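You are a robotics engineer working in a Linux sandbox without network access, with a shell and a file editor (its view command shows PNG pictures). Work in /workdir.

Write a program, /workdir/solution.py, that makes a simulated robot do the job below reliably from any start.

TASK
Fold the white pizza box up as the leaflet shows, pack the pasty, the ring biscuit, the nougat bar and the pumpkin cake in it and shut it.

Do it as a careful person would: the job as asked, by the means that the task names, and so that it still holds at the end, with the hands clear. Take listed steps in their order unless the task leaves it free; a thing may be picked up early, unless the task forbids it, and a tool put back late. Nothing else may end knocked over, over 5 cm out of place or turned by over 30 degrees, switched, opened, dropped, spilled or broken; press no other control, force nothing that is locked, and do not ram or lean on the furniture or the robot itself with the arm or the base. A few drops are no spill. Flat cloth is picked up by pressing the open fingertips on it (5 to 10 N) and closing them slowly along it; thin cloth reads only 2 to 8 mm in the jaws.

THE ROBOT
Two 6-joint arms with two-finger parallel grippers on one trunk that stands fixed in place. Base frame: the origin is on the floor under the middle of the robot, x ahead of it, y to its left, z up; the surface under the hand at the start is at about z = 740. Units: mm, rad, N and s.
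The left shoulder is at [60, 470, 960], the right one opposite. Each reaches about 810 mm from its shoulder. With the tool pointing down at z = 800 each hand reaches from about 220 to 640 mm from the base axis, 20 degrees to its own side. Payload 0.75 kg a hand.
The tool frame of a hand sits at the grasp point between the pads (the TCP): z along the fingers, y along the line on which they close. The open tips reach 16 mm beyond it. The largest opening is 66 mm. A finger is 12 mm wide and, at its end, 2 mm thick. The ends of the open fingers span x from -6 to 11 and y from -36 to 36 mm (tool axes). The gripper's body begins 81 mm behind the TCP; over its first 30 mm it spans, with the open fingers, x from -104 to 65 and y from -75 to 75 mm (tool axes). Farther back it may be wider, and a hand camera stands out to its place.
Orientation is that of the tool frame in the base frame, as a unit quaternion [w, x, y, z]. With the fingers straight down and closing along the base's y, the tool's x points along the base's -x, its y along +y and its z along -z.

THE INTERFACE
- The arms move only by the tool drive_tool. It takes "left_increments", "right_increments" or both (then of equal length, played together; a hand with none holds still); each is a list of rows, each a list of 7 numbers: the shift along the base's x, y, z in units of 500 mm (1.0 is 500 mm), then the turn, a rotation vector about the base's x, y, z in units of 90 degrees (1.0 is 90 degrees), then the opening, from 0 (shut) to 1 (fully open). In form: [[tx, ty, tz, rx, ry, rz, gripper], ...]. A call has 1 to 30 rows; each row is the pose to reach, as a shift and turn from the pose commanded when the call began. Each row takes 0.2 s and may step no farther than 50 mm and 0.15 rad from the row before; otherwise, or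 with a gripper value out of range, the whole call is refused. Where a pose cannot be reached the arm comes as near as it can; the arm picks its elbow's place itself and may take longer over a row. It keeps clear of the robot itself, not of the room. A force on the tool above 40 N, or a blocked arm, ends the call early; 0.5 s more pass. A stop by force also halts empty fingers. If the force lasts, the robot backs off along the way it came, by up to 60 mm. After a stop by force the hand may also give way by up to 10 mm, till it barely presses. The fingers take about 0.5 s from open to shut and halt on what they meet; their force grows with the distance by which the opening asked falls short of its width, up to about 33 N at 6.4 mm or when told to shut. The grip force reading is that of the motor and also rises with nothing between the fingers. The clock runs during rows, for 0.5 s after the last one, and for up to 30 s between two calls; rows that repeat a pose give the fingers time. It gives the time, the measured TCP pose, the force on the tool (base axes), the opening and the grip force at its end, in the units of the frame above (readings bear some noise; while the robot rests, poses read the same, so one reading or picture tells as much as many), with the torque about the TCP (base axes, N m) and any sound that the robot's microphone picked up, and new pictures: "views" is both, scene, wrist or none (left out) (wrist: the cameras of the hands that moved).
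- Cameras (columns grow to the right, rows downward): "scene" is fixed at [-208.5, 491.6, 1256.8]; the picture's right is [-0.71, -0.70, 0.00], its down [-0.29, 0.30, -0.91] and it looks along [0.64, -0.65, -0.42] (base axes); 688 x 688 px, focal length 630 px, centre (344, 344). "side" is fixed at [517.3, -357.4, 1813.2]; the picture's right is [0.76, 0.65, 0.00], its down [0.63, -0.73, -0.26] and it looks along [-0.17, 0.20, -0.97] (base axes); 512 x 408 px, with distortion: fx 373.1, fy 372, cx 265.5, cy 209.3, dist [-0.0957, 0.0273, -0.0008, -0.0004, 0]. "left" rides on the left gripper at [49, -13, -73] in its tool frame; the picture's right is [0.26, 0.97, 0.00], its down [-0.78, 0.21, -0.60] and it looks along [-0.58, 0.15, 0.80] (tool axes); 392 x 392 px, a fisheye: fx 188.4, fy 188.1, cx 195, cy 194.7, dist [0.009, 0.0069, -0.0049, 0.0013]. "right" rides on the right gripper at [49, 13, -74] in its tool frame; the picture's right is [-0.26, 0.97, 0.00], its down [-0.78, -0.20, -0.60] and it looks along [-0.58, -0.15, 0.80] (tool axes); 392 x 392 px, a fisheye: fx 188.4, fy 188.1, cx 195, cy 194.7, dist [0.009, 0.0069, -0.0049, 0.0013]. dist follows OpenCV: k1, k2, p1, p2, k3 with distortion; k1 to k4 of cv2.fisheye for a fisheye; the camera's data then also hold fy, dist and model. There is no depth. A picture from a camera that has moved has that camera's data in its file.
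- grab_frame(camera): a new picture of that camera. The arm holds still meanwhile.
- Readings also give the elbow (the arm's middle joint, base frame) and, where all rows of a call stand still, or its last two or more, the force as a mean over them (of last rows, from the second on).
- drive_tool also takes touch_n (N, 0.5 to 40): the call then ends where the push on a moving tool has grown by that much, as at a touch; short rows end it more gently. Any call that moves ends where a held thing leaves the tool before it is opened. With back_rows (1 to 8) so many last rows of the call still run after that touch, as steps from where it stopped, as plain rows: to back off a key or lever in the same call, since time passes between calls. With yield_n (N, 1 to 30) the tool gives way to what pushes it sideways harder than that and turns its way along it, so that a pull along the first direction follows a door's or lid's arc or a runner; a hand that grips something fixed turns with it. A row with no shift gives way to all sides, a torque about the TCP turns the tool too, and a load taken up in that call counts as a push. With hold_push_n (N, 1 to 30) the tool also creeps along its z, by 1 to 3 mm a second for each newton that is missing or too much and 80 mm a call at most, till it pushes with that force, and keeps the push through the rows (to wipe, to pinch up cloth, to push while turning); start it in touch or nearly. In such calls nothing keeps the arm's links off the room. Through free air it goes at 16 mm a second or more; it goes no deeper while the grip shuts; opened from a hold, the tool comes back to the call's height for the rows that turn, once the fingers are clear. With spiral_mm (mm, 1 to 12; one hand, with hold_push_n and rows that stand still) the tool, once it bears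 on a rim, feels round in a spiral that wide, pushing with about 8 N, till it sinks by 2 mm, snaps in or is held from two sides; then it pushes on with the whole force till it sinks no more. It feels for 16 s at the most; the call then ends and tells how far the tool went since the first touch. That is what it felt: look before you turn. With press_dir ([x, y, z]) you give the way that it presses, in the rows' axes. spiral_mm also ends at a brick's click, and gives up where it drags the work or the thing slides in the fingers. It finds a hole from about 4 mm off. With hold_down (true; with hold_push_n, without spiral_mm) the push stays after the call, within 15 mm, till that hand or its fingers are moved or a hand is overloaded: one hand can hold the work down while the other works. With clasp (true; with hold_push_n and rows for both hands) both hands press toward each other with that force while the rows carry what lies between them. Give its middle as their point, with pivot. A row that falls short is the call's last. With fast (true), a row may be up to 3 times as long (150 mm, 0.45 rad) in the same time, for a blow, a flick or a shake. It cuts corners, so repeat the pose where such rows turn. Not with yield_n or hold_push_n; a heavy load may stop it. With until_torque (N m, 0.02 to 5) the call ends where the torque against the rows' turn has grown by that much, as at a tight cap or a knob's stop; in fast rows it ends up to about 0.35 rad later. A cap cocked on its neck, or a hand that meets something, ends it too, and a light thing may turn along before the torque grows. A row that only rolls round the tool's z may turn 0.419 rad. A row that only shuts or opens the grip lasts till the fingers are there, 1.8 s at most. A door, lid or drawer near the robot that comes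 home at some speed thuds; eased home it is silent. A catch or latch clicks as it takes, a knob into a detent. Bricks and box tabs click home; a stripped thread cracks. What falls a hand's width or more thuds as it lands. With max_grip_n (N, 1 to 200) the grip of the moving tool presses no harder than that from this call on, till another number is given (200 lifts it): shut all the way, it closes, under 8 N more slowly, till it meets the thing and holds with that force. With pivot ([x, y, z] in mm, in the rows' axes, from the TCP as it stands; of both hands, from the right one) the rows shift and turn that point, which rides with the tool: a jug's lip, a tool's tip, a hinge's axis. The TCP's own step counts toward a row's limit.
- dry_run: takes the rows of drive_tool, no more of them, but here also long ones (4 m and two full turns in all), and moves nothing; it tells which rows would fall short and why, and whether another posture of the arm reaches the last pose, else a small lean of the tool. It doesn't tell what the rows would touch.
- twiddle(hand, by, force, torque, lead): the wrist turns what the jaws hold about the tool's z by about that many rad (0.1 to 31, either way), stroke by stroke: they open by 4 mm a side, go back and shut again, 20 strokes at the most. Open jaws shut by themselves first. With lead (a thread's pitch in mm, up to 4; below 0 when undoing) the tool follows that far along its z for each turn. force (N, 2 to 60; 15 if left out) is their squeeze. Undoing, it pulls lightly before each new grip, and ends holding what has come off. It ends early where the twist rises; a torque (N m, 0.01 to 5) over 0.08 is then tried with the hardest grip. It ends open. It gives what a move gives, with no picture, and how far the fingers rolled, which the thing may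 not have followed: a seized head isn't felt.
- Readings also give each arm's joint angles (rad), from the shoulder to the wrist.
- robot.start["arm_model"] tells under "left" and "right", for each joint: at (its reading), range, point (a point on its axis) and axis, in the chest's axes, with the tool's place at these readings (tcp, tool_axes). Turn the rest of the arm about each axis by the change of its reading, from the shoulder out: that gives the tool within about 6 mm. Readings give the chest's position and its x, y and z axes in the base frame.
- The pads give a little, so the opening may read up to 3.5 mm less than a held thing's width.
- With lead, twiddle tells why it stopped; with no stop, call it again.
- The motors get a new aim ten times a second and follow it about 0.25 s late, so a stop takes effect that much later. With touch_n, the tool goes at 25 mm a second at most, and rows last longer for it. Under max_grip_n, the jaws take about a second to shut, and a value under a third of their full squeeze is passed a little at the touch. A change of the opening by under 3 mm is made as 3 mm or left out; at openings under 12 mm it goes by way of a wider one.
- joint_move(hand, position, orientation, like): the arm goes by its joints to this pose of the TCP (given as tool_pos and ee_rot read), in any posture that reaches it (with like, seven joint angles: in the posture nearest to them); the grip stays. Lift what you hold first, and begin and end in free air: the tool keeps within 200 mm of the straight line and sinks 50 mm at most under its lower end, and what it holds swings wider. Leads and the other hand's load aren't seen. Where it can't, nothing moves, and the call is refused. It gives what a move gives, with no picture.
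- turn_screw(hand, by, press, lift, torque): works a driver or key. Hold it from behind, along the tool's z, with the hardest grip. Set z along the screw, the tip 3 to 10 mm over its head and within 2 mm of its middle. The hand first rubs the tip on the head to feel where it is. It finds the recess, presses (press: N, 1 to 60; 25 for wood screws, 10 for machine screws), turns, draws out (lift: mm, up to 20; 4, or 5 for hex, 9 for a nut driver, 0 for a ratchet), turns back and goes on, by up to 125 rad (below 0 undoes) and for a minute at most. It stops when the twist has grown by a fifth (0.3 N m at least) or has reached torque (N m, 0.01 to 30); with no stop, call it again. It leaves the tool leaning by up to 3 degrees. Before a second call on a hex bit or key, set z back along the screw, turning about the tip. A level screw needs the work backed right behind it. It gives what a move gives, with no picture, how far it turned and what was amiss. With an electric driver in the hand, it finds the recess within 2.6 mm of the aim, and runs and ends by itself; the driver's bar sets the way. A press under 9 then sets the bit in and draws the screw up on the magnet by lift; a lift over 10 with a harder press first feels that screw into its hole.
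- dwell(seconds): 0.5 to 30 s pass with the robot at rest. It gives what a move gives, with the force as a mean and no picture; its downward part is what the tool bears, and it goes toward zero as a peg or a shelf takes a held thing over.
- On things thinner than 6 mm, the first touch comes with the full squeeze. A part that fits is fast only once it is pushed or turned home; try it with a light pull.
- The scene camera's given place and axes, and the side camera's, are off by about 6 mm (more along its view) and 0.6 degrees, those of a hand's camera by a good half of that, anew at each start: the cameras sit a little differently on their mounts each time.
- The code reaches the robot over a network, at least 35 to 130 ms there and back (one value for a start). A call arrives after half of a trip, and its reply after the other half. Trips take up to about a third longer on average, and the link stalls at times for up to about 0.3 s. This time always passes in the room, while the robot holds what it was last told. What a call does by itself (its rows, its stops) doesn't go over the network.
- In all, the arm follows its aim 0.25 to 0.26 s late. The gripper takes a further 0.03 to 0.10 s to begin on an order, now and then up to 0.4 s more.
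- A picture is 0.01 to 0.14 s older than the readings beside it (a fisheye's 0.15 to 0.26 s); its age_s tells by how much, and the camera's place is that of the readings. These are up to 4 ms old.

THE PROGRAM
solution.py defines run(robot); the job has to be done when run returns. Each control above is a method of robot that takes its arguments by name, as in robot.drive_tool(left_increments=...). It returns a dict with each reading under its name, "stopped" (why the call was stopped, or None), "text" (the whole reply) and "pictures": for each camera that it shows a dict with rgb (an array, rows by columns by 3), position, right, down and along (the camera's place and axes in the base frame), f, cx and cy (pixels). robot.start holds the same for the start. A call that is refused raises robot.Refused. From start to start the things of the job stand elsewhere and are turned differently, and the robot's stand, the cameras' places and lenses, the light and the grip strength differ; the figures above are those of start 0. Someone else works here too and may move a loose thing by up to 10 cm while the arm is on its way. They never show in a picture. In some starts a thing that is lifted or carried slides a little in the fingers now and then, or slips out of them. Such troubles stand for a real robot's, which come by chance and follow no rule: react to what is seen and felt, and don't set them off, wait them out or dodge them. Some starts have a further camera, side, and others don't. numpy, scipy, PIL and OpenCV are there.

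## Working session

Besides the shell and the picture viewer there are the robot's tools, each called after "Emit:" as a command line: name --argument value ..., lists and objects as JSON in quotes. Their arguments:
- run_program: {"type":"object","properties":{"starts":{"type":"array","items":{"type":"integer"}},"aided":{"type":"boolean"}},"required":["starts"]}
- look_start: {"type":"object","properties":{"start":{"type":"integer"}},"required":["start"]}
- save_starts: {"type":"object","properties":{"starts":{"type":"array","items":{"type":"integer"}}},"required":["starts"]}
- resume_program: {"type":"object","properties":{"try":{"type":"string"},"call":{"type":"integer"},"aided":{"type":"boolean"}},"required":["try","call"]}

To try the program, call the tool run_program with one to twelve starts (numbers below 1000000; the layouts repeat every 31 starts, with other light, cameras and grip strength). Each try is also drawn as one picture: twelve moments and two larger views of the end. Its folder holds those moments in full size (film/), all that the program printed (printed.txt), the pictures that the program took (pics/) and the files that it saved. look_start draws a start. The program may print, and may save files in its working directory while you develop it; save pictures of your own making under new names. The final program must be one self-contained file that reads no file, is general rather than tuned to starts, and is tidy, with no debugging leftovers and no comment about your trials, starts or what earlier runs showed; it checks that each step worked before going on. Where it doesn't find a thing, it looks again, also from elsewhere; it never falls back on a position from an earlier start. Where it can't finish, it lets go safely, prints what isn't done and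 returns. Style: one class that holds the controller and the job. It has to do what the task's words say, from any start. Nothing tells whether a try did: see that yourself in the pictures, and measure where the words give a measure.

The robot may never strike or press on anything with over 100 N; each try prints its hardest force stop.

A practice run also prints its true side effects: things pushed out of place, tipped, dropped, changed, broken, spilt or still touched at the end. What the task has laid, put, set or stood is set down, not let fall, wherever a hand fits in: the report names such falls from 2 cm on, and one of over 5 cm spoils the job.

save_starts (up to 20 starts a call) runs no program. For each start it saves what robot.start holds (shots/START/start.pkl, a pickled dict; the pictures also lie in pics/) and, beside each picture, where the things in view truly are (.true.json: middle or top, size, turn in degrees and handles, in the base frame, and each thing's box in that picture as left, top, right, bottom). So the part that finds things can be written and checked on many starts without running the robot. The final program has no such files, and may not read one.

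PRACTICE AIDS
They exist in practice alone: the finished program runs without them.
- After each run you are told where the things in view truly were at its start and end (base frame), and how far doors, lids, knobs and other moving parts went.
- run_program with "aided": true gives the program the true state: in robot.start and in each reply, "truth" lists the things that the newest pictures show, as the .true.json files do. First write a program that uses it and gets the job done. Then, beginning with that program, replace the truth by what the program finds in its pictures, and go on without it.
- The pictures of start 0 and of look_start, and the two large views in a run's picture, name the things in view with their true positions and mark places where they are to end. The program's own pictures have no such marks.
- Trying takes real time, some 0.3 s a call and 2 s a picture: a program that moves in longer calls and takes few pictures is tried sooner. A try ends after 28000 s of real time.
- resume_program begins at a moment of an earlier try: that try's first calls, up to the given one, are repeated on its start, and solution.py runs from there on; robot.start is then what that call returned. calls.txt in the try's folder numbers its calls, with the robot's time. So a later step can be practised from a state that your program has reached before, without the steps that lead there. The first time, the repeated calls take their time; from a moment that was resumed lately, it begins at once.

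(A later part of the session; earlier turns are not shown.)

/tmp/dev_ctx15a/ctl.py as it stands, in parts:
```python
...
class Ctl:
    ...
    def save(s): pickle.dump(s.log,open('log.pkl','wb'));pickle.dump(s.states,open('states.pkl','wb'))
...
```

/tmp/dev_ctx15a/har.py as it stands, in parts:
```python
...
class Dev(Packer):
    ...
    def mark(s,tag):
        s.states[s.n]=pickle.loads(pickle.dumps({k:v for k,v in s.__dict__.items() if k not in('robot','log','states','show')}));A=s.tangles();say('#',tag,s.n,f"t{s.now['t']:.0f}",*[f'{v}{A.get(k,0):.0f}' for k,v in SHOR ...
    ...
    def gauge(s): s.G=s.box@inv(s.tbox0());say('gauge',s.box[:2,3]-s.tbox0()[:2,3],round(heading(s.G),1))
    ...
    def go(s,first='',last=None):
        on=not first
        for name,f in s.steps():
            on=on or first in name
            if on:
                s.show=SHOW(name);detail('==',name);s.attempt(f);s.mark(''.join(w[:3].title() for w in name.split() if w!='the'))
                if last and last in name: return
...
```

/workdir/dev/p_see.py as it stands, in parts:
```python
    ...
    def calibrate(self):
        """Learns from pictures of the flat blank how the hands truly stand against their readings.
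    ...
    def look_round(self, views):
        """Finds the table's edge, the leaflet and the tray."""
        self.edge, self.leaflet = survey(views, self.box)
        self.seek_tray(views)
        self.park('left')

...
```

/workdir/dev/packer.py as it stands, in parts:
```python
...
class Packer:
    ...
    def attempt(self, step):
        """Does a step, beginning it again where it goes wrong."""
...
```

```bash
cd /workdir; ls runs/107_start1028/pics | grep png | tail -70 | tr '\n' ' '; echo; sed -n '740,1002p' runs/107_start1028/calls.txt | awk '{printf "%s:%s:%s ", $1,$2,substr($4,1,2)} END{print ""}'; grep -n "SOFT_GRIP\|^FOODS" -A1 dev/p_*.py | head -30; sed -n '/^def holding_food/,/^def packing/p' dev/p_plan.py
```

```text
693_right.png 695_right.png 697_right.png 707_right.png 709_right.png 711_right.png 713_right.png 715_right.png 722_right.png 724_right.png 726_right.png 735_right.png 737_right.png 739_right.png 748_right.png 750_right.png 752_right.png 762_right.png 764_right.png 766_right.png 768_right.png 770_right.png 782_right.png 784_right.png 786_right.png 795_right.png 797_right.png 799_right.png 801_right.png 804_right.png 806_right.png 816_right.png 819_right.png 821_right.png 823_right.png 826_right.png 852_right.png 854_right.png 857_left.png 859_left.png 861_left.png 872_left.png 874_left.png 876_left.png 880_right.png 882_right.png 884_right.png 891_right.png 893_right.png 896_left.png 906_left.png 913_left.png 915_left.png 923_left.png 929_left.png 932_left.png 939_left.png 945_left.png 948_left.png 950_left.png 958_left.png 964_left.png 968_right.png 970_right.png 972_right.png 979_right.png 981_right.png 989_left.png 991_left.png 993_left.png 
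740:1783.8:gr 741:1790.6:dr 742:1792.2:dr 743:1792.3:gr 744:1806.9:dr 745:1807.1:gr 746:1808.9:dr 747:1810.2:dr 748:1811.4:dr 749:1812.7:dr 750:1814.6:dr 751:1819.8:dr 752:1823.8:dr 753:1826.1:dr 754:1828.0:dr 755:1828.1:gr 756:1832.4:dr 757:1832.5:gr 758:1836.5:dr 759:1836.7:gr 760:1841.3:dr 761:1841.5:gr 762:1848.0:dr 763:1853.4:dr 764:1853.6:gr 765:1855.2:dr 766:1856.5:dr 767:1857.7:dr 768:1858.9:dr 769:1861.0:dr 770:1862.6:dr 771:1864.5:dr 772:1865.8:dr 773:1867.8:dr 774:1869.9:dr 775:1872.1:dr 776:1874.3:dr 777:1876.8:dr 778:1879.2:dr 779:1881.5:dr 780:1885.1:dw 781:1887.7:dr 782:1889.6:dr 783:1891.8:dr 784:1893.1:dr 785:1895.0:dr 786:1897.3:dr 787:1898.2:jo 788:1903.8:dr 789:1906.5:dr 790:1906.6:gr 791:1911.7:dr 792:1911.8:gr 793:1914.7:dr 794:1918.8:dr 795:1918.9:gr 796:1923.4:dr 797:1923.5:gr 798:1928.0:dr 799:1928.1:gr 800:1938.2:dr 801:1940.1:dr 802:1941.3:dr 803:1942.5:dr 804:1943.8:dr 805:1945.6:dr 806:1950.1:dr 807:1952.3:dr 808:1955.7:dr 809:1955.8:gr 810:1960.3:dr 811:1960.5:gr 812:1964.9:dr 813:1965.0:gr 814:1975.4:dr 815:1976.3:dr 816:1979.5:dr 817:1979.7:gr 818:1984.3:dr 819:1984.5:gr 820:1990.3:dr 821:1990.5:gr 822:1992.1:dr 823:1994.0:dr 824:1997.0:dr 825:1998.9:dr 826:2000.9:dr 827:2004.0:dr 828:2004.1:gr 829:2008.8:dr 830:2008.9:gr 831:2015.5:dr 832:2019.9:dr 833:2020.0:gr 834:2021.9:dr 835:2023.1:dr 836:2024.4:dr 837:2025.6:dr 838:2026.8:dr 839:2028.5:dr 840:2030.9:dr 841:2032.6:dr 842:2036.4:dr 843:2036.5:gr 844:2038.6:dr 845:2040.5:dr 846:2043.0:dr 847:2044.8:dr 848:2046.5:dr 849:2046.7:gr 850:2051.1:dr 851:2051.2:gr 852:2053.1:dr 853:2054.5:dr 854:2055.8:dr 855:2057.4:dr 856:2060.0:dr 857:2061.7:dr 858:2065.9:dr 859:2066.1:gr 860:2068.1:dr 861:2070.0:dr 862:2072.2:dr 863:2074.1:dr 864:2075.7:dr 865:2075.8:gr 866:2083.0:dr 867:2084.0:dr 868:2084.1:gr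 869:2085.7:dr 870:2087.2:dr 871:2088.8:dr 872:2091.8:dr 873:2093.5:dr 874:2097.2:dr 875:2097.3:gr 876:2099.7:dr 877:2101.6:dr 878:2103.8:dr 879:2105.7:dr 880:2107.3:dr 881:2107.4:gr 882:2114.2:dr 883:2115.2:dr 884:2115.3:gr 885:2118.1:dr 886:2118.4:gr 887:2120.5:dr 888:2122.0:dr 889:2123.2:dr 890:2124.8:dr 891:2127.8:dr 892:2129.4:dr 893:2133.7:dr 894:2133.8:gr 895:2136.1:dr 896:2138.0:dr 897:2140.2:dr 898:2142.1:dr 899:2143.7:dr 900:2143.9:gr 901:2150.8:dr 902:2154.2:dr 903:2154.3:gr 904:2159.0:dr 905:2159.1:gr 906:2164.7:dr 907:2164.9:gr 908:2166.5:dr 909:2168.4:dr 910:2171.8:dr 911:2173.6:dr 912:2175.7:dr 913:2178.7:dr 914:2178.9:gr 915:2183.5:dr 916:2183.6:gr 917:2188.4:dr 918:2191.7:dr 919:2193.5:dr 920:2195.4:dr 921:2199.6:dr 922:2201.9:dr 923:2204.1:dr 924:2204.2:gr 925:2208.7:dr 926:2208.8:gr 927:2213.3:dr 928:2213.4:gr 929:2220.5:dr 930:2222.3:dr 931:2223.6:dr 932:2225.4:dr 933:2227.3:dr 934:2229.7:dr 935:2233.4:dr 936:2233.5:gr 937:2238.0:dr 938:2238.1:gr 939:2242.5:dr 940:2242.6:gr 941:2249.3:dr 942:2250.9:dr 943:2252.8:dr 944:2254.8:dr 945:2257.1:dr 946:2260.7:dr 947:2260.9:gr 948:2265.3:dr 949:2265.4:gr 950:2269.9:dr 951:2270.0:gr 952:2277.5:dr 953:2278.4:dr 954:2281.5:dr 955:2281.6:gr 956:2286.2:dr 957:2286.4:gr 958:2293.4:dr 959:2294.4:dr 960:2299.3:dr 961:2300.8:dr 962:2302.0:dr 963:2304.1:dr 964:2308.3:dr 965:2312.6:dr 966:2314.0:dr 967:2316.0:dr 968:2317.4:dr 969:2318.6:dr 970:2322.5:dr 971:2323.5:dr 972:2324.8:dr 973:2326.0:dr 974:2327.3:dr 975:2328.6:dr 976:2329.8:dr 977:2331.0:dr 978:2332.3:dr 979:2333.7:dr 980:2335.0:dr 981:2336.2:dr 982:2337.4:dr 983:2338.7:dr 984:2339.9:dr 985:2341.2:dr 986:2342.6:dr 987:2343.8:dr 988:2345.1:dr 989:2346.3:dr 990:2347.7:dr 991:2349.5:dr 992:2351.1:dr 993:2352.6:dr 994:2353.8:dr 995:2360.4:dw 996:2363.5:dr 997:2369.2:dr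 998:2373.8:dr 999:2373.9:gr 1000:2380.2:dr 1001:2380.3:gr 1002:2383.9:dr 
dev/p_geo.py:237:FOODS = {'pasty': (76, 40, 20, (33, -40)), 'nougat bar': (80, 30, 18, (-36, -40)),
dev/p_geo.py-238-         'pumpkin cake': (60, 34, 20, (36, 37)), 'ring biscuit': (55, 55, 18, (-27, 36))}
--
dev/p_geo.py:242:SOFT_GRIP = 3.5
dev/p_geo.py-243-CLEARLY, SURELY = 0.9, 1.25                           # how well a food has to stand out to count as seen
--
dev/p_job.py:384:        self.line(hand, take, 0, hold=6, onward=True, max_grip_n=SOFT_GRIP)
dev/p_job.py-385-        self.food(f'{name} gripped', name)
```

```bash
cd /workdir; python - <<'E'
from PIL import Image, ImageDraw
ns=['857','859','861','872','874','876','896','906','913','915','923','929','932','939','945','948','950','958','964','989']
W=Image.new('RGB',(392*5,392*4))
for i,n in enumerate(ns):
    im=Image.open(f'runs/107_start1028/pics/{n}_left.png').convert('RGB');ImageDraw.Draw(im).text((3,3),n,fill='yellow');W.paste(im,(392*(i%5),392*(i//5)))
W.save('/tmp/m.png')
E
sed -n 225,330p dev/p_geo.py; grep -n "def holding_food" -A14 dev/p_*.py;  grep -n "def laying" -A14 dev/p_*.py; grep -n "def free_places" -A22 dev/p_*.py
```

```text
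    'wall top': ('front wall', (0, 146.3), (1, 0), [(-89.4, 146.3), (89.4, 146.3), (89.4, 152), (-89.4, 152)]),
    'inner wall': ('wall top', (0, 152), (1, 0), [(-89.4, 152), (89.4, 152)] + TABBED_EDGE + mirrored(TABBED_EDGE)),
    'back wall': ('base', (0, -HALF_LENGTH), (-1, 0),
                  [(-92.3, -146.3), (92.3, -146.3), (92.3, -HALF_LENGTH), (-92.3, -HALF_LENGTH)]),
    'lid': ('back wall', (0, -146.3), (-1, 0), [(-87.1, -329), (87.1, -329), (87.1, -146.3), (-87.1, -146.3)]),
    'left lid wing': ('lid', (87.1, -237), (0, -1), WING),
    'right lid wing': ('lid', (-87.1, -237), (0, 1), mirrored(WING)),
    'lid flap': ('lid', (0, -329), (-1, 0), [(-71.6, -371), (71.6, -371), (83, -329), (-83, -329)]),
}
TRAY, TRAY_FLOOR, LEAFLET = (290.0, 170.0), 4.0, 420.0
LEAFLET_FACE = [(-6, -215, 0), (-6, 215, 0), (130, 215, 270), (130, -215, 270)]
# Each food: length, width, height, and its place in the box.
FOODS = {'pasty': (76, 40, 20, (33, -40)), 'nougat bar': (80, 30, 18, (-36, -40)),
         'pumpkin cake': (60, 34, 20, (36, 37)), 'ring biscuit': (55, 55, 18, (-27, 36))}
# Weights of red, green and blue that set each food off from the tray; the most telling ones come first.
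TINTS = {'pumpkin cake': (0.86, -1, 0.17), 'ring biscuit': (0.39, -1, 0.87), 'pasty': (0.81, -1, 0.25),
         'nougat bar': (0.59, -1, 0.62)}
SOFT_GRIP = 3.5
CLEARLY, SURELY = 0.9, 1.25                           # how well a food has to stand out to count as seen
HOME = (400, -200, 3)                                 # where the box stands best for both arms


def panel_poses(angles):
    """Where each panel goes from its place in the flat blank, for these angles of the creases."""
    poses = {'base': np.eye(4)}
    for name, (parent, point, axis, _) in PANELS.items():
        if parent:
            R, p = rexp(lifted(axis, 0) * rad(angles.get(name, 0.0))), lifted(point, CARD / 2)
            poses[name] = poses[parent] @ pose(R, p - R @ p)
    return poses


def crease(name):
    """The frame of a panel's crease in the flat blank: x runs out along the panel, z up."""
    _, point, axis, _ = PANELS[name]
    return planar(*point, deg(np.arctan2(axis[0], -axis[1])))


def springback(peak):
    """The angle at which a crease rests after it was bent so far."""
    return max(0.595 * (peak - 14.5), 0.0)


def pushing_gap(length, inside, angle, lean):
    """The opening at which the outer finger holds a panel at an angle, the inner one being so far inside its crease."""
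    x, z = rz(-rad(lean))[:2, :2] @ [inside + length * np.cos(rad(angle)), length * np.sin(rad(angle))]
    return max(x - z * np.tan(rad(6)), (inside * np.sin(rad(angle)) + CARD / 2) / np.sin(rad(angle - lean)))


def along_outline(outline, step):
    """Points along a polygon, with its direction at each."""
    corners = np.array(outline, float)
    points, directions = [], []
    for a, b in zip(corners, np.roll(corners, -1, 0)):
        n = max(int(norm(b - a) / step), 1)
        points += [a + (b - a) * (i + 0.5) / n for i in range(n)]
        directions += [unit(b - a)] * n
    return np.array(points), np.array(directions)


def dense(outline):
    corners = np.array(outline, float)
    return np.vstack([np.linspace(a, b, 8, endpoint=False) for a, b in zip(corners, np.roll(corners, -1, 0))])


RIMS = [along_outline(panel[3], 5.0) for panel in PANELS.values()]
RIM_PANEL = np.concatenate([[i] * len(points) for i, (points, _) in enumerate(RIMS)])
RIM_POINT, RIM_DIRECTION = (np.vstack(part) for part in zip(*RIMS))
FACES = {name: lifted(dense(panel[3]), CARD / 2) for name, panel in PANELS.items()}


# ---------------------------------------------------------------- hand poses at the box

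# Swing and opening with which the hand folds an ear in, and with which it bends it on toward its side wall.
EAR_SWING = ((-5, 66), (-20, 48), (-12, 24), (30, 14), (70, 22), (74, 45), (72, 64))
EAR_PRESS = ((0, 30), (30, 22), (70, 24), (72, 45), (68, 62))


def astride(x, y, z, lean, opening, turn, tilt=0.0):
    """Tool pose in a crease's frame with the inner fingertip at x, y, z and the other one outward of it.

    lean tips the hand inward, tilt along the crease; turn (1 or -1) picks the way round.
    """
    R = rx(-rad(tilt)) @ ry(-rad(lean)) @ rz(rad(90 * turn)) @ DOWN
    return pose(R, np.array([x, y, z]) - R @ (TIP + [0, turn * opening / 2, 0]))


def abreast(x, y, z, lean, turn=1):
    """Tool pose in a crease's frame with both fingertips along the crease, about x, y, z; lean tips it outward."""
    R = ry(rad(lean)) @ rz(rad(90 - 90 * turn)) @ DOWN
    return pose(R, np.array([x, y, z]) - R @ TIP)


def straddling(name, inside, turn, lean, opening, z=0, slant=0):
    """One fingertip on the card so far inside a crease, the other one outward of it."""
    return crease(name) @ astride(slant * max(z - 6, 0) - inside, 0, CARD + z, lean, opening, turn)


def folding(name, length):
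    """For each way round, poses that the hand goes through in folding a panel up."""
    return {turn: [straddling(name, 62 - length, turn, lean, 58) for lean in (-2, 14, 22, 30, 38, 48)]
            + [straddling(name, min(length - 2, 45), turn, lean, 29) for lean in (20, 29, 38)] for turn in (1, -1)}


def at_ear(name, turn, swing, opening, z=0, out=0):
    """One fingertip on the flat wall beside an ear, the other one swung round it toward the base."""
dev/p_geo.py:392:def holding_food(lean):
dev/p_geo.py-393-    """Tool pose in a food's frame (x along it, the origin under its middle), the fingers on its long sides."""
dev/p_geo.py-394-    R = ry(rad(lean)) @ DOWN
dev/p_geo.py-395-    return pose(R, [0, 0, 10.5] - R @ (TIP - [0, 0, 7]))
dev/p_geo.py-396-
dev/p_geo.py-397-
dev/p_geo.py-398-def off_walls(T, opening):
dev/p_geo.py-399-    """Whether the hand, at a pose in the box's frame, keeps all inside or all outside the walls."""
dev/p_geo.py-400-    points = apply(T, hand_points(opening))
dev/p_geo.py-401-    out = np.abs(points[points[:, 2] < WALL + 3, :2]).max(1)
dev/p_geo.py-402-    return out.max() < 88 or out.min() > 101
dev/p_geo.py-403-
dev/p_geo.py-404-
dev/p_geo.py-405-def laying(name, lean, place, level=CARD):
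dev/p_geo.py-406-    """The poses in which the hand, so leaning, can lay a food at a place in the box without touching the walls."""
dev/p_geo.py:405:def laying(name, lean, place, level=CARD):
dev/p_geo.py-406-    """The poses in which the hand, so leaning, can lay a food at a place in the box without touching the walls."""
dev/p_geo.py-407-    poses = [planar(*place, angle, level) @ holding_food(lean) for angle in (90, -90)]
dev/p_geo.py-408-    return [T for T in poses if off_walls(T, FOODS[name][1] + 4)]
dev/p_geo.py-409-
dev/p_geo.py-410-
dev/p_geo.py-411-def packing():
dev/p_geo.py-412-    """For each way of leaning, the poses in which the left hand lays all the foods."""
dev/p_geo.py-413-    return {sign: [T for name, (*_, place) in FOODS.items()
dev/p_geo.py-414-                   for T in laying(name, sign * (30 if place[1] < 0 else 21), place)
dev/p_geo.py-415-                   if T[1, 2] < 0] for sign in (1, -1)}
dev/p_geo.py-416-
dev/p_geo.py-417-
dev/p_geo.py-418-def free_places(name, packed):
dev/p_geo.py-419-    """Places in the box that leave room for a food and the fingers, beginning with those next to its own."""
dev/p_geo.py:418:def free_places(name, packed):
dev/p_geo.py-419-    """Places in the box that leave room for a food and the fingers, beginning with those next to its own."""
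dev/p_geo.py-420-    length, width, _, own = FOODS[name]
dev/p_geo.py-421-    places = np.array(own) + sorted(product(range(-96, 97, 6), repeat=2), key=norm)
dev/p_geo.py-422-    free = (np.abs(places) < [78 - width / 2, 84 - length / 2]).all(1)
dev/p_geo.py-423-    for other, T in packed.items():
dev/p_geo.py-424-        points = np.array(list(product(range(-40, 41, 4), repeat=2)))
dev/p_geo.py-425-        points = apply(T, lifted(points[food_shape(other, *points.T)], 0))[:, :2]
dev/p_geo.py-426-        free &= (np.abs(points - places[:, None]) > [width / 2 + 11, length / 2 + 3]).any(2).all(1)
dev/p_geo.py-427-    return places[free]
dev/p_geo.py-428-
dev/p_geo.py-429-
dev/p_geo.py-430-# ---------------------------------------------------------------- pictures
dev/p_geo.py-431-
dev/p_geo.py-432-def camera_pose(picture):
dev/p_geo.py-433-    u, _, v = np.linalg.svd(np.array([picture['right'], picture['down'], picture['along']], float).T)
dev/p_geo.py-434-    return pose(u @ v, picture['position'])
dev/p_geo.py-435-
dev/p_geo.py-436-
dev/p_geo.py-437-def project(picture, X):
dev/p_geo.py-438-    """Pixels of points given in the camera's frame."""
dev/p_geo.py-439-    if picture.get('model') == 'fisheye':
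dev/p_geo.py-440-        k = picture['dist']
```

View /tmp/m.png

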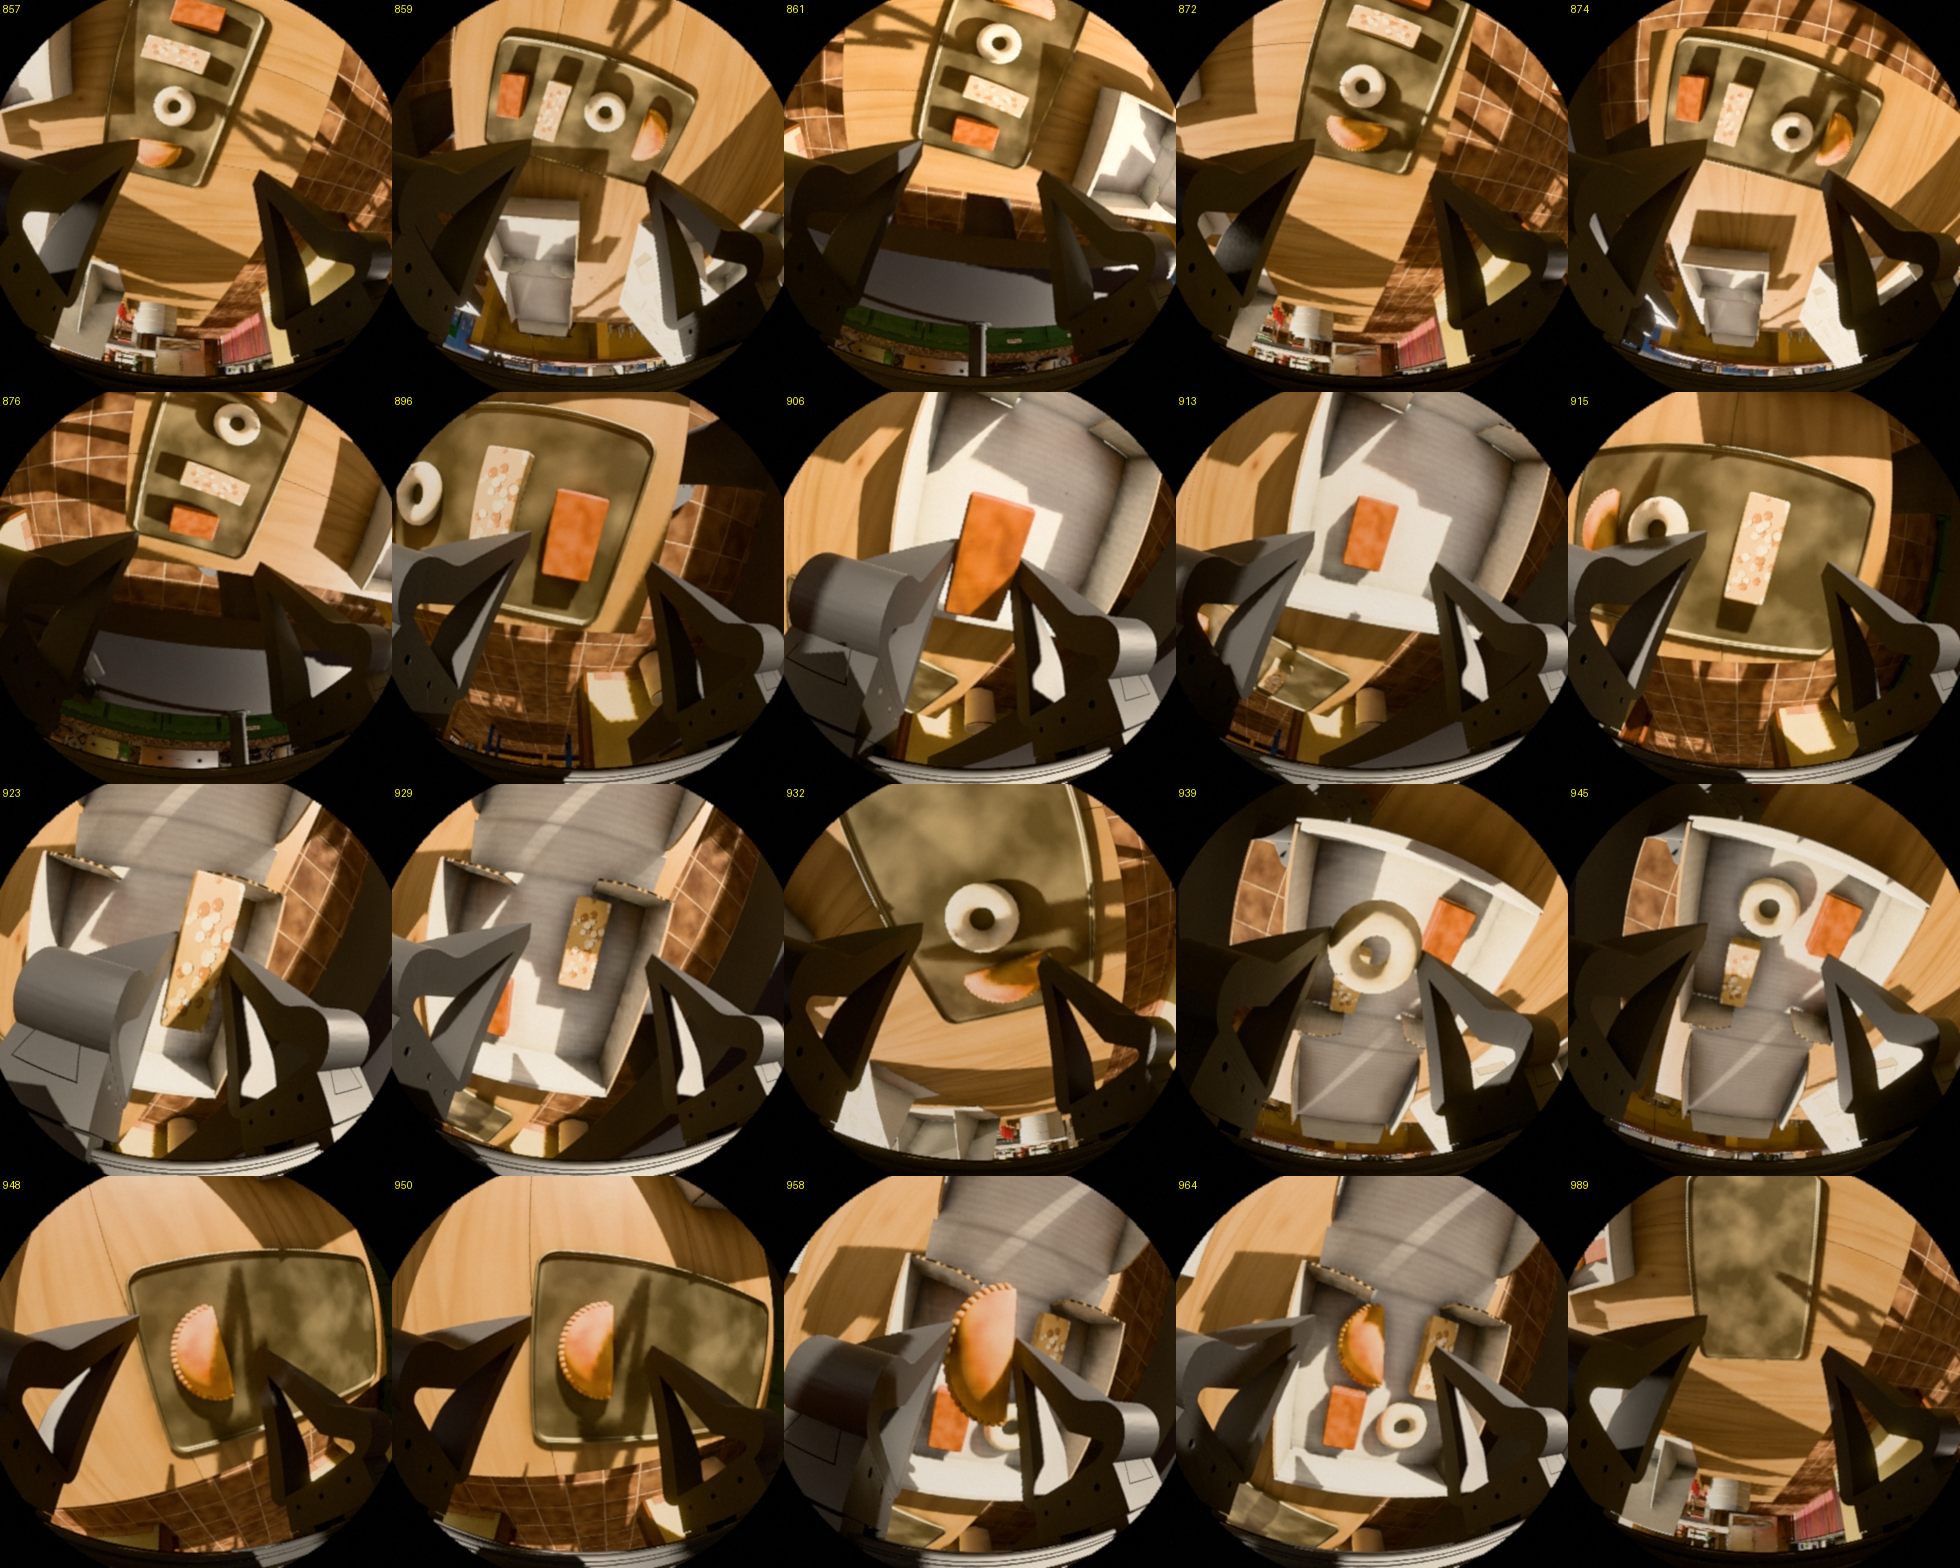

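```bash
cd /workdir; ls runs/107_start1020/pics | grep "left.png" | sort -n | tail -62 | tr '\n' ' '; python - <<'E'
from PIL import Image, ImageDraw
import glob,os
fs=sorted(glob.glob('runs/107_start1020/pics/*_left.png'),key=lambda f:int(os.path.basename(f).split('_')[0]))
fs=fs[-42:]
W=Image.new('RGB',(260*7,260*6))
for i,f in enumerate(fs):
    im=Image.open(f).convert('RGB').resize((260,260));ImageDraw.Draw(im).text((3,3),os.path.basename(f)[:4],fill='yellow');W.paste(im,(260*(i%7),260*(i//7)))
W.save('/tmp/m.png')
E
sed -n '/    def look_at_tray/,/    def find_packed/p' dev/p_see.py; grep -n "def clear_of" -A12 dev/p_*.py; grep -n "def hand_points" -A16 dev/p_*.py; sed -n 1,32p dev/p_job.py
```

```text
939_left.png 960_left.png 969_left.png 975_left.png 977_left.png 984_left.png 990_left.png 993_left.png 1000_left.png 1006_left.png 1008_left.png 1010_left.png 1013_left.png 1015_left.png 1017_left.png 1019_left.png 1021_left.png 1023_left.png 1025_left.png 1028_left.png 1031_left.png 1038_left.png 1044_left.png 1069_left.png 1071_left.png 1073_left.png 1076_left.png 1078_left.png 1080_left.png 1082_left.png 1084_left.png 1086_left.png 1096_left.png 1098_left.png 1100_left.png 1103_left.png 1105_left.png 1107_left.png 1116_left.png 1119_left.png 1122_left.png 1129_left.png 1131_left.png 1133_left.png 1136_left.png 1138_left.png 1140_left.png 1150_left.png 1152_left.png 1155_left.png 1157_left.png 1159_left.png 1161_left.png 1170_left.png 1172_left.png 1174_left.png 1190_left.png 1192_left.png 1194_left.png 1202_left.png 1204_left.png 1206_left.png     def look_at_tray(self):
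        """Finds the tray anew. Returns views of it."""
        self.park('right')
        before = self.tray
        views = self.look_down('left', [before @ planar(x, 0, 0, 190) for x in (-70, 0, 70)])
        tray = find_tray(masked(views, self.box, self.angles), heading(before) + np.arange(-40, 41, 2))
        if tray is None or apart(tray, before)[0] > 50:
            views = self.seek_tray(masked(views, self.box, self.angles))
        else:
            self.tray = tray
        if apart(self.tray, before)[1] > np.pi / 2:
            self.tray = self.tray @ planar(0, 0, 180)
        return views

    def spot(self, name, views, middle, reach, least=CLEARLY):
        """How clearly the views show a food near a place, outside the box. If clearly enough, notes where it lies."""
        others = {other: food for other, food in self.foods.items() if other != name}
        score, food = find_food(name, masked(views, self.box, self.angles), middle[:3, 3], reach, others, self.edge)
        self.spotted(name, score, food, reach)
        if score > least:
            self.foods[name] = raised(food, TRAY_FLOOR * (self.off_tray(food[None, :3, 3]) < 0))
        return score

    def find_foods(self, names, least=CLEARLY):
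        """Looks for these foods on the tray and, in doubt, all round it and the box. Returns those it doesn't find."""
        views = self.look_at_tray()
        self.foods = {name: food for name, food in self.foods.items() if name not in names}
        scores = {name: self.spot(name, views, self.tray, 150, least) for name in TINTS if name in names}
        doubtful = [name for name, score in scores.items() if score < SURELY]
        if doubtful:
            middle = planar(*(self.tray + self.box)[:2, 3] / 2, 0, TABLE)
            views += self.look_down('left', [middle @ planar(x, y, 0, 200) for x in (-90, 90) for y in (-60, 160)])
            for name in doubtful:
                self.spot(name, views, middle, 350, max(scores[name] + 0.2, least))
        return [name for name in scores if name not in self.foods]

    def find_packed(self, name, views):
dev/p_geo.py:785:def clear_of(foods, points, margin):
dev/p_geo.py-786-    """Which points keep a margin from all of these foods, given by name and pose."""
dev/p_geo.py-787-    return np.all([(np.abs(apply(inv(food), points)[..., :2]) > np.divide(FOODS[name][:2], 2) + margin).any(-1)
dev/p_geo.py-788-                   for name, food in foods.items()], 0)
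dev/p_geo.py-789-
dev/p_geo.py-790-
dev/p_geo.py-791-def food_masks(name, angle, cell, boxed):
dev/p_geo.py-792-    """A food's shape on a small grid, then the parts of its surroundings from which it has to stand out."""
dev/p_geo.py-793-    span = np.arange(-int(54 / cell), int(54 / cell) + 1) * cell
dev/p_geo.py-794-    at = (span + 1j * span[:, None]) * np.exp(-1j * rad(angle))
dev/p_geo.py-795-    inside = np.uint8(food_shape(name, at.real, at.imag))
dev/p_geo.py-796-    around = cv2.dilate(inside, cv2.getStructuringElement(cv2.MORPH_ELLIPSE, (2 * int(8 / cell) + 1,) * 2)) - inside
dev/p_geo.py-797-    if name == 'ring biscuit':
dev/p_geo.py:134:def hand_points(gap, count=6):
dev/p_geo.py-135-    """Points on the outside of the hand, in the tool frame."""
dev/p_geo.py-136-    fingers = np.vstack([FINGER * [1, side, 1] + [0, side * gap / 2, 0] for side in (1, -1)]).reshape(2, 3, 4, 3)
dev/p_geo.py-137-    return np.vstack([np.linspace(fingers[:, :2], fingers[:, 1:], count, endpoint=False).reshape(-1, 3), BODY])
dev/p_geo.py-138-
dev/p_geo.py-139-
dev/p_geo.py-140-def chain(hand, q):
dev/p_geo.py-141-    """Tool pose, and a point on and the direction of each joint's axis."""
dev/p_geo.py-142-    s = SIGN[hand]
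dev/p_geo.py-143-    R1 = rz(s * q[0])
dev/p_geo.py-144-    R2 = R1 @ ry(q[1])
dev/p_geo.py-145-    R3 = R2 @ ry(q[2])
dev/p_geo.py-146-    R4 = R3 @ rz(s * q[3])
dev/p_geo.py-147-    R5 = R4 @ ry(q[4])
dev/p_geo.py-148-    elbow = SHOULDER[hand] + R2 @ UPPER_ARM
dev/p_geo.py-149-    wrist = elbow + R3[:, 2] * FOREARM
dev/p_geo.py-150-    points = np.array([SHOULDER[hand], SHOULDER[hand], elbow, wrist, wrist, wrist])

    # ------------------------------------------------------------ working at a crease

    def land(self, hand, at, opening, force, high=75):
        """Sets a fingertip down and presses it on; at(height) gives the poses."""
        self.travel(hand, at(high), opening)
        if hand == 'right' and high > 50:
            self.check_box(hand)
        self.line(hand, at(7), opening, step=18, learn=True)
        self.settle(hand, at(6))
        self.follow(hand, [at(z) for z in (3, 0, -1.5, -1.5, 0, 0)], press=np.array([0, 0, 0, 0, 0.6, 1]) * force)

    def leave(self, hand, at, high=75):
        self.follow(hand, [at(2), at(4), at(6)] + between(at(6), at(high), 25, 0.1))
        if hand in self.unsure:
            self.synchronise(hand)

    def work(self, at, way, force=PRESS, grip=15, pace=1.0, onward=False):
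        """Takes the right hand through (lean, opening) pairs with one fingertip pressed on; at gives the poses."""
        steps = [way[0]] * 3
        for a, b in zip(way, way[1:]):
            n = int(np.abs(np.subtract(a, b)).max() / 4.5 / pace) + 1
            steps += list(np.linspace(a, b, n + 1)[1:])
        path = [at(*step) for step in steps[1:] + steps[-1:]]
        self.follow('right', path, [step[1] for step in steps], press=force, onward=onward, max_grip_n=grip)

    def ease(self, at, way):
        """Like work, but pressing lightly, to let go of a panel."""
        self.work(at, way, EASY, onward=True)

    def on_box(self, poses, *fixed, **options):
        """The function poses, with its first arguments fixed and its results taken from the box to the base frame."""
```

View /tmp/m.png

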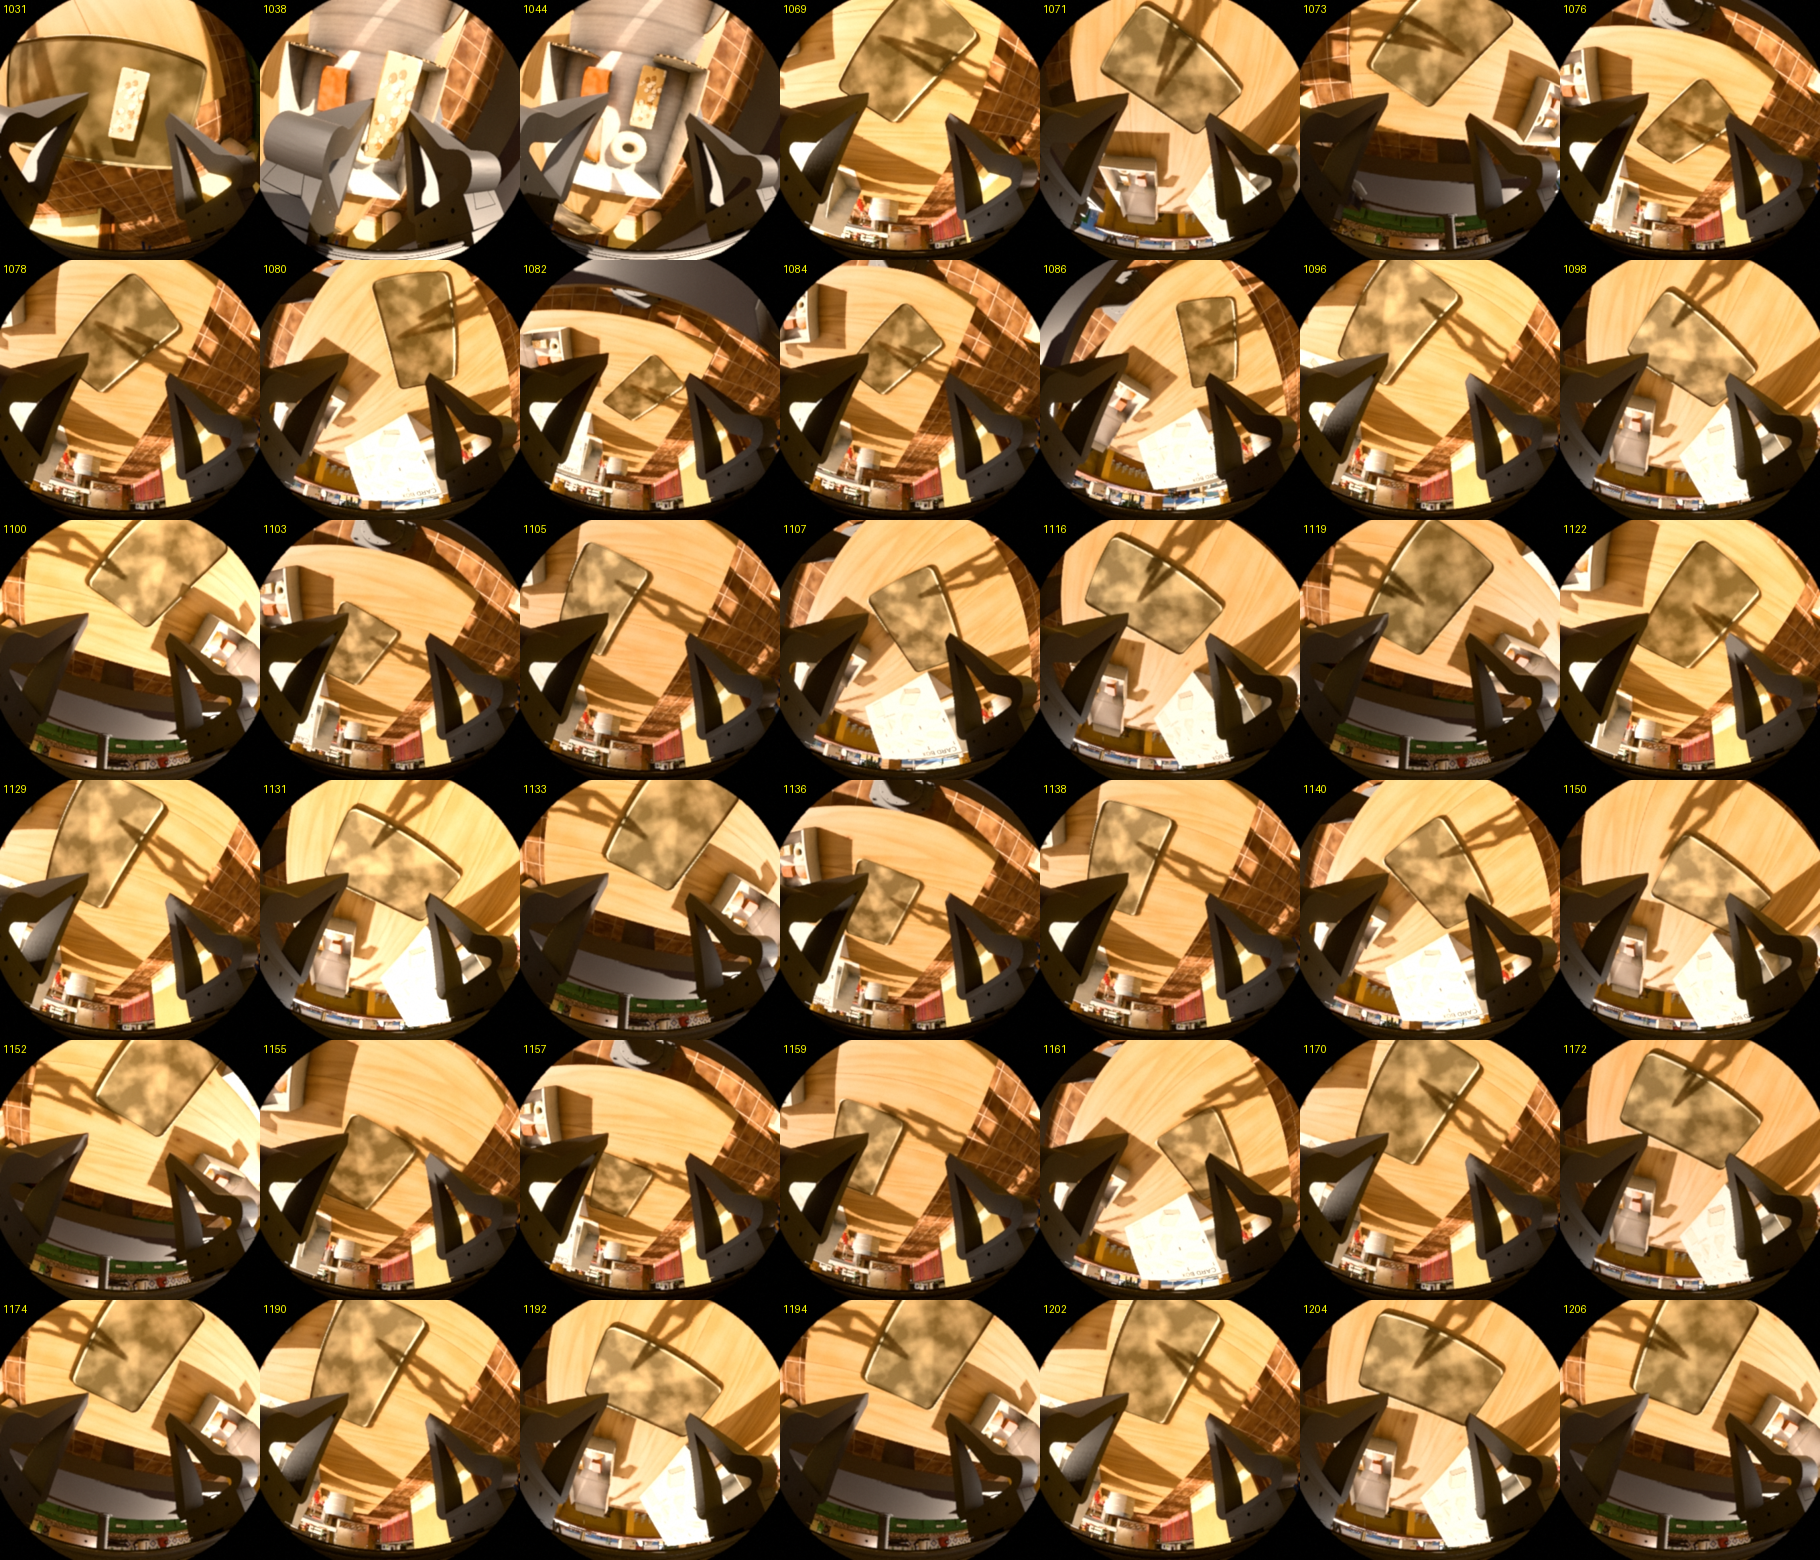

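```bash
cd /workdir; cat > solution.py <<'E'
import sys; sys.path.insert(0,'/workdir/dev')
from har import *
@main
def run(robot):
    c=Dev(robot); c.attempt(lambda: c.look_round(c.calibrate())); c.gauge(); c.mark('cal'); c.go(last='putting the tray')
E
grep -n "def find_tray" -B32 -A48 dev/p_geo.py; sed -n '/    def seek_tray/,/    def look_at_tray/p' dev/p_see.py | head -60
```

```text
721-
722-
723-def edge_field(stack, faint):
724-    """Where top views agree on an edge: its direction of rise as a complex number, at most 1 in size."""
725-    down, across = np.gradient(stack, axis=(1, 2))
726-    rise = np.nan_to_num(across + 1j * down)
727-    return (rise / (np.abs(rise) + faint)).sum(0) / (np.isfinite(across + down).sum(0) + 0.5)
728-
729-
730-def match_outline(field, xs, ys, points, directions, angles, parts):
731-    """Score and place where an outline lies best on an edge field that rises inward.
732-
733-    The outline is cut into so many parts, and the best one doesn't count.
734-    """
735-    cell = xs[1] - xs[0]
736-    half, best = int(norm(points, axis=1).max() / cell) + 2, (-1, None)
737-    images = [cv2.GaussianBlur(np.float32(image), (0, 0), 0.7) for image in (field.real, field.imag)]
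738-    for angle in angles:
739-        turn, scores = np.exp(1j * rad(angle)), []
740-        for part in np.array_split(np.arange(len(points)), parts):
741-            at, kernel = points[part] @ [1, 1j] * turn / cell, np.zeros((2 * half + 1,) * 2, complex)
742-            np.add.at(kernel, (np.int32(at.imag + half + 0.5), np.int32(at.real + half + 0.5)),
743-                      directions[part] @ [1j, -1] * turn / len(part))
744-            scores.append(sum(cv2.filter2D(image, -1, np.float32(weights), borderType=cv2.BORDER_CONSTANT)
745-                              for image, weights in zip(images, (kernel.real, kernel.imag))))
746-        score = np.sort(scores, 0)[:-1].mean(0)
747-        row, column = np.unravel_index(np.argmax(score), score.shape)
748-        if score[row, column] > best[0]:
749-            best = (score[row, column], planar(xs[column], ys[row], angle, TABLE))
750-    return best
751-
752-
753:def find_tray(views, angles=range(0, 180, 2)):
754-    """The middle of the tray, which is greyer than the table, with x along it at one of these angles; or None."""
755-    xs, ys = grid((100, 950), (-250, 500), 4.0)
756-    field = edge_field(stacked_views(views, TABLE + 7, xs, ys) @ [-1, 1, 0], 4)
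757-    score, tray = match_outline(field, xs, ys, *along_outline(rectangle(*TRAY)[:, :2], 4), angles, 4)
758-    return tray if score > 0.15 else None
759-
760-
761-def survey(views, box):
762-    """The x of the table's near edge, and the middle of the leaflet's foot (x pointing behind it), if it is near."""
763-    xs, ys = grid((60, 1000), (-750, 350), 4.0)
764-    stack = stacked_views(views, TABLE, xs, ys)
765-    rise = edge_field(np.log(stack[..., 0] + 10), 0.1).real[(ys > -450) & (ys < 200)].mean(0)
766-    edge = xs[np.argmax(np.convolve(rise, np.ones(3), 'same') * (xs < box[0, 3] - 90))]
767-    blank = cv2.dilate(drawn([apply(box, shape) for shape in box_shapes({})], xs, ys), np.ones((3, 3), np.uint8))
768-    field = edge_field(whiteness(stack), 0.04) * (blank == 0) * (xs > box[0, 3])
769-    points, directions = along_outline(rectangle(LEAFLET, LEAFLET)[:, :2] + [LEAFLET / 2, 0], 4)
770-    low = points[:, 0] < 40
771-    score, leaflet = match_outline(field, xs, ys, points[low], directions[low], range(-45, 46), 2)
772-    return edge, leaflet if score > 0.2 else planar(xs[-1], 0, 0, TABLE)
773-
774-
775-def food_shape(name, x, y):
776-    """Whether points of a food's frame lie on it."""
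777-    length, width = FOODS[name][:2]
778-    if name == 'ring biscuit':
779-        return np.abs(np.hypot(x, y) - length / 3) < length / 6
780-    if name == 'pasty':
781-        return (y > -width / 2) & (np.hypot(2 * x / length, y / width + 0.5) < 1)
782-    return (np.abs(x) < length / 2) & (np.abs(y) < width / 2)
783-
784-
785-def clear_of(foods, points, margin):
786-    """Which points keep a margin from all of these foods, given by name and pose."""
787-    return np.all([(np.abs(apply(inv(food), points)[..., :2]) > np.divide(FOODS[name][:2], 2) + margin).any(-1)
788-                   for name, food in foods.items()], 0)
789-
790-
791-def food_masks(name, angle, cell, boxed):
792-    """A food's shape on a small grid, then the parts of its surroundings from which it has to stand out."""
793-    span = np.arange(-int(54 / cell), int(54 / cell) + 1) * cell
794-    at = (span + 1j * span[:, None]) * np.exp(-1j * rad(angle))
795-    inside = np.uint8(food_shape(name, at.real, at.imag))
796-    around = cv2.dilate(inside, cv2.getStructuringElement(cv2.MORPH_ELLIPSE, (2 * int(8 / cell) + 1,) * 2)) - inside
797-    if name == 'ring biscuit':
798-        return [inside, np.abs(at) < 8] + [around * (np.abs(at) > 20)] * (not boxed)
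799-    return [inside, around * (at.imag + at.real / 3 > 0), around * (at.imag + at.real / 3 < 0)]
800-
801-
    def seek_tray(self, views):
        """Looks for the tray all over the table. Returns the views."""
        for height in (220, 290):
            for x, y, turn in ((330, 140, 0), (470, 200, 0), (440, 120, -60)):
                self.travel('left', pose(rz(rad(turn)) @ DOWN, [x - height + 220, y, TABLE + height]), OPEN)
                views = views + [self.picture('left')]
            tray = find_tray(views)
            if tray is not None:
                self.tray = tray
                return views
        raise Trouble('the tray is not to be seen')

    # ------------------------------------------------------------ keeping track of things

    def look_down(self, hand, spots, turns=(0, 90, 180, -90)):
        """Views from these frames above the table, or from as near as the hand gets, each turned another way."""
        views, used = [], []
        for spot in spots:
            choices = []
            for turn in turns:
                T = spot @ planar(0, 0, turn) @ pose(DOWN)
                T[0, 3] = max(T[0, 3], 260)
                for short in range(20):
                    if self.handy(hand, [T]):
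                        roll = abs(self.reach(hand, T)[5] - self.joints(hand)[5])
                        choices.append((20 * used.count(turn) + roll + 0.3 * short, turn, T))
                        break
                    T[:2, 3] += 15 * unit((SHOULDER[hand] - T[:3, 3])[:2])
            if choices:
                _, turn, T = min(choices)
                used.append(turn)
                self.travel(hand, T, OPEN)
                views.append(self.picture(hand))
        return views

    def expect(self, name, angle, doubt):
        self.angles[name], self.doubt[name] = angle, doubt

    def distrust(self):
        """Puts every crease in doubt that was worked on and isn't settled for good."""
        self.doubt = {name: doubt if doubt < 1 else max(doubt, 20) for name, doubt in self.doubt.items()}

    def height(self):
        """How high the box stands."""
        return rim_points(np.eye(4), self.angles, RIM_PANEL, lifted(RIM_POINT, 1))[:, 2].max()

    def locate(self, focus, beyond=None):
        """Takes the box's place and its doubtful angles from views above one or two points of it. Returns those."""
        self.park('left')
        over = 275 if self.angles.get('back wall', 0) > 10 else 175
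        spots = [focus, focus if beyond is None else beyond]
        front = self.doubt.get('front wall', 0) > 3       # its angle shows well only from outside
        views = self.look_down('right', [self.box @ planar(*spot, 0, over) for spot in [(0, -190)] * front + spots])
        views += self.look_down('right', [self.box @ planar(0, 175, -90, 160)] * front, (-25, 25))
        box, angles, share = track_box(views, [self.box], self.angles, self.doubt)
        if share < 0.62:
            self.say(f'poor {share:.2f}')
            views += self.look_down('right', [self.box @ planar(0, y, 0, 275) for y in (60, -60, -180)])
            self.distrust()
            starts = [self.box]
```

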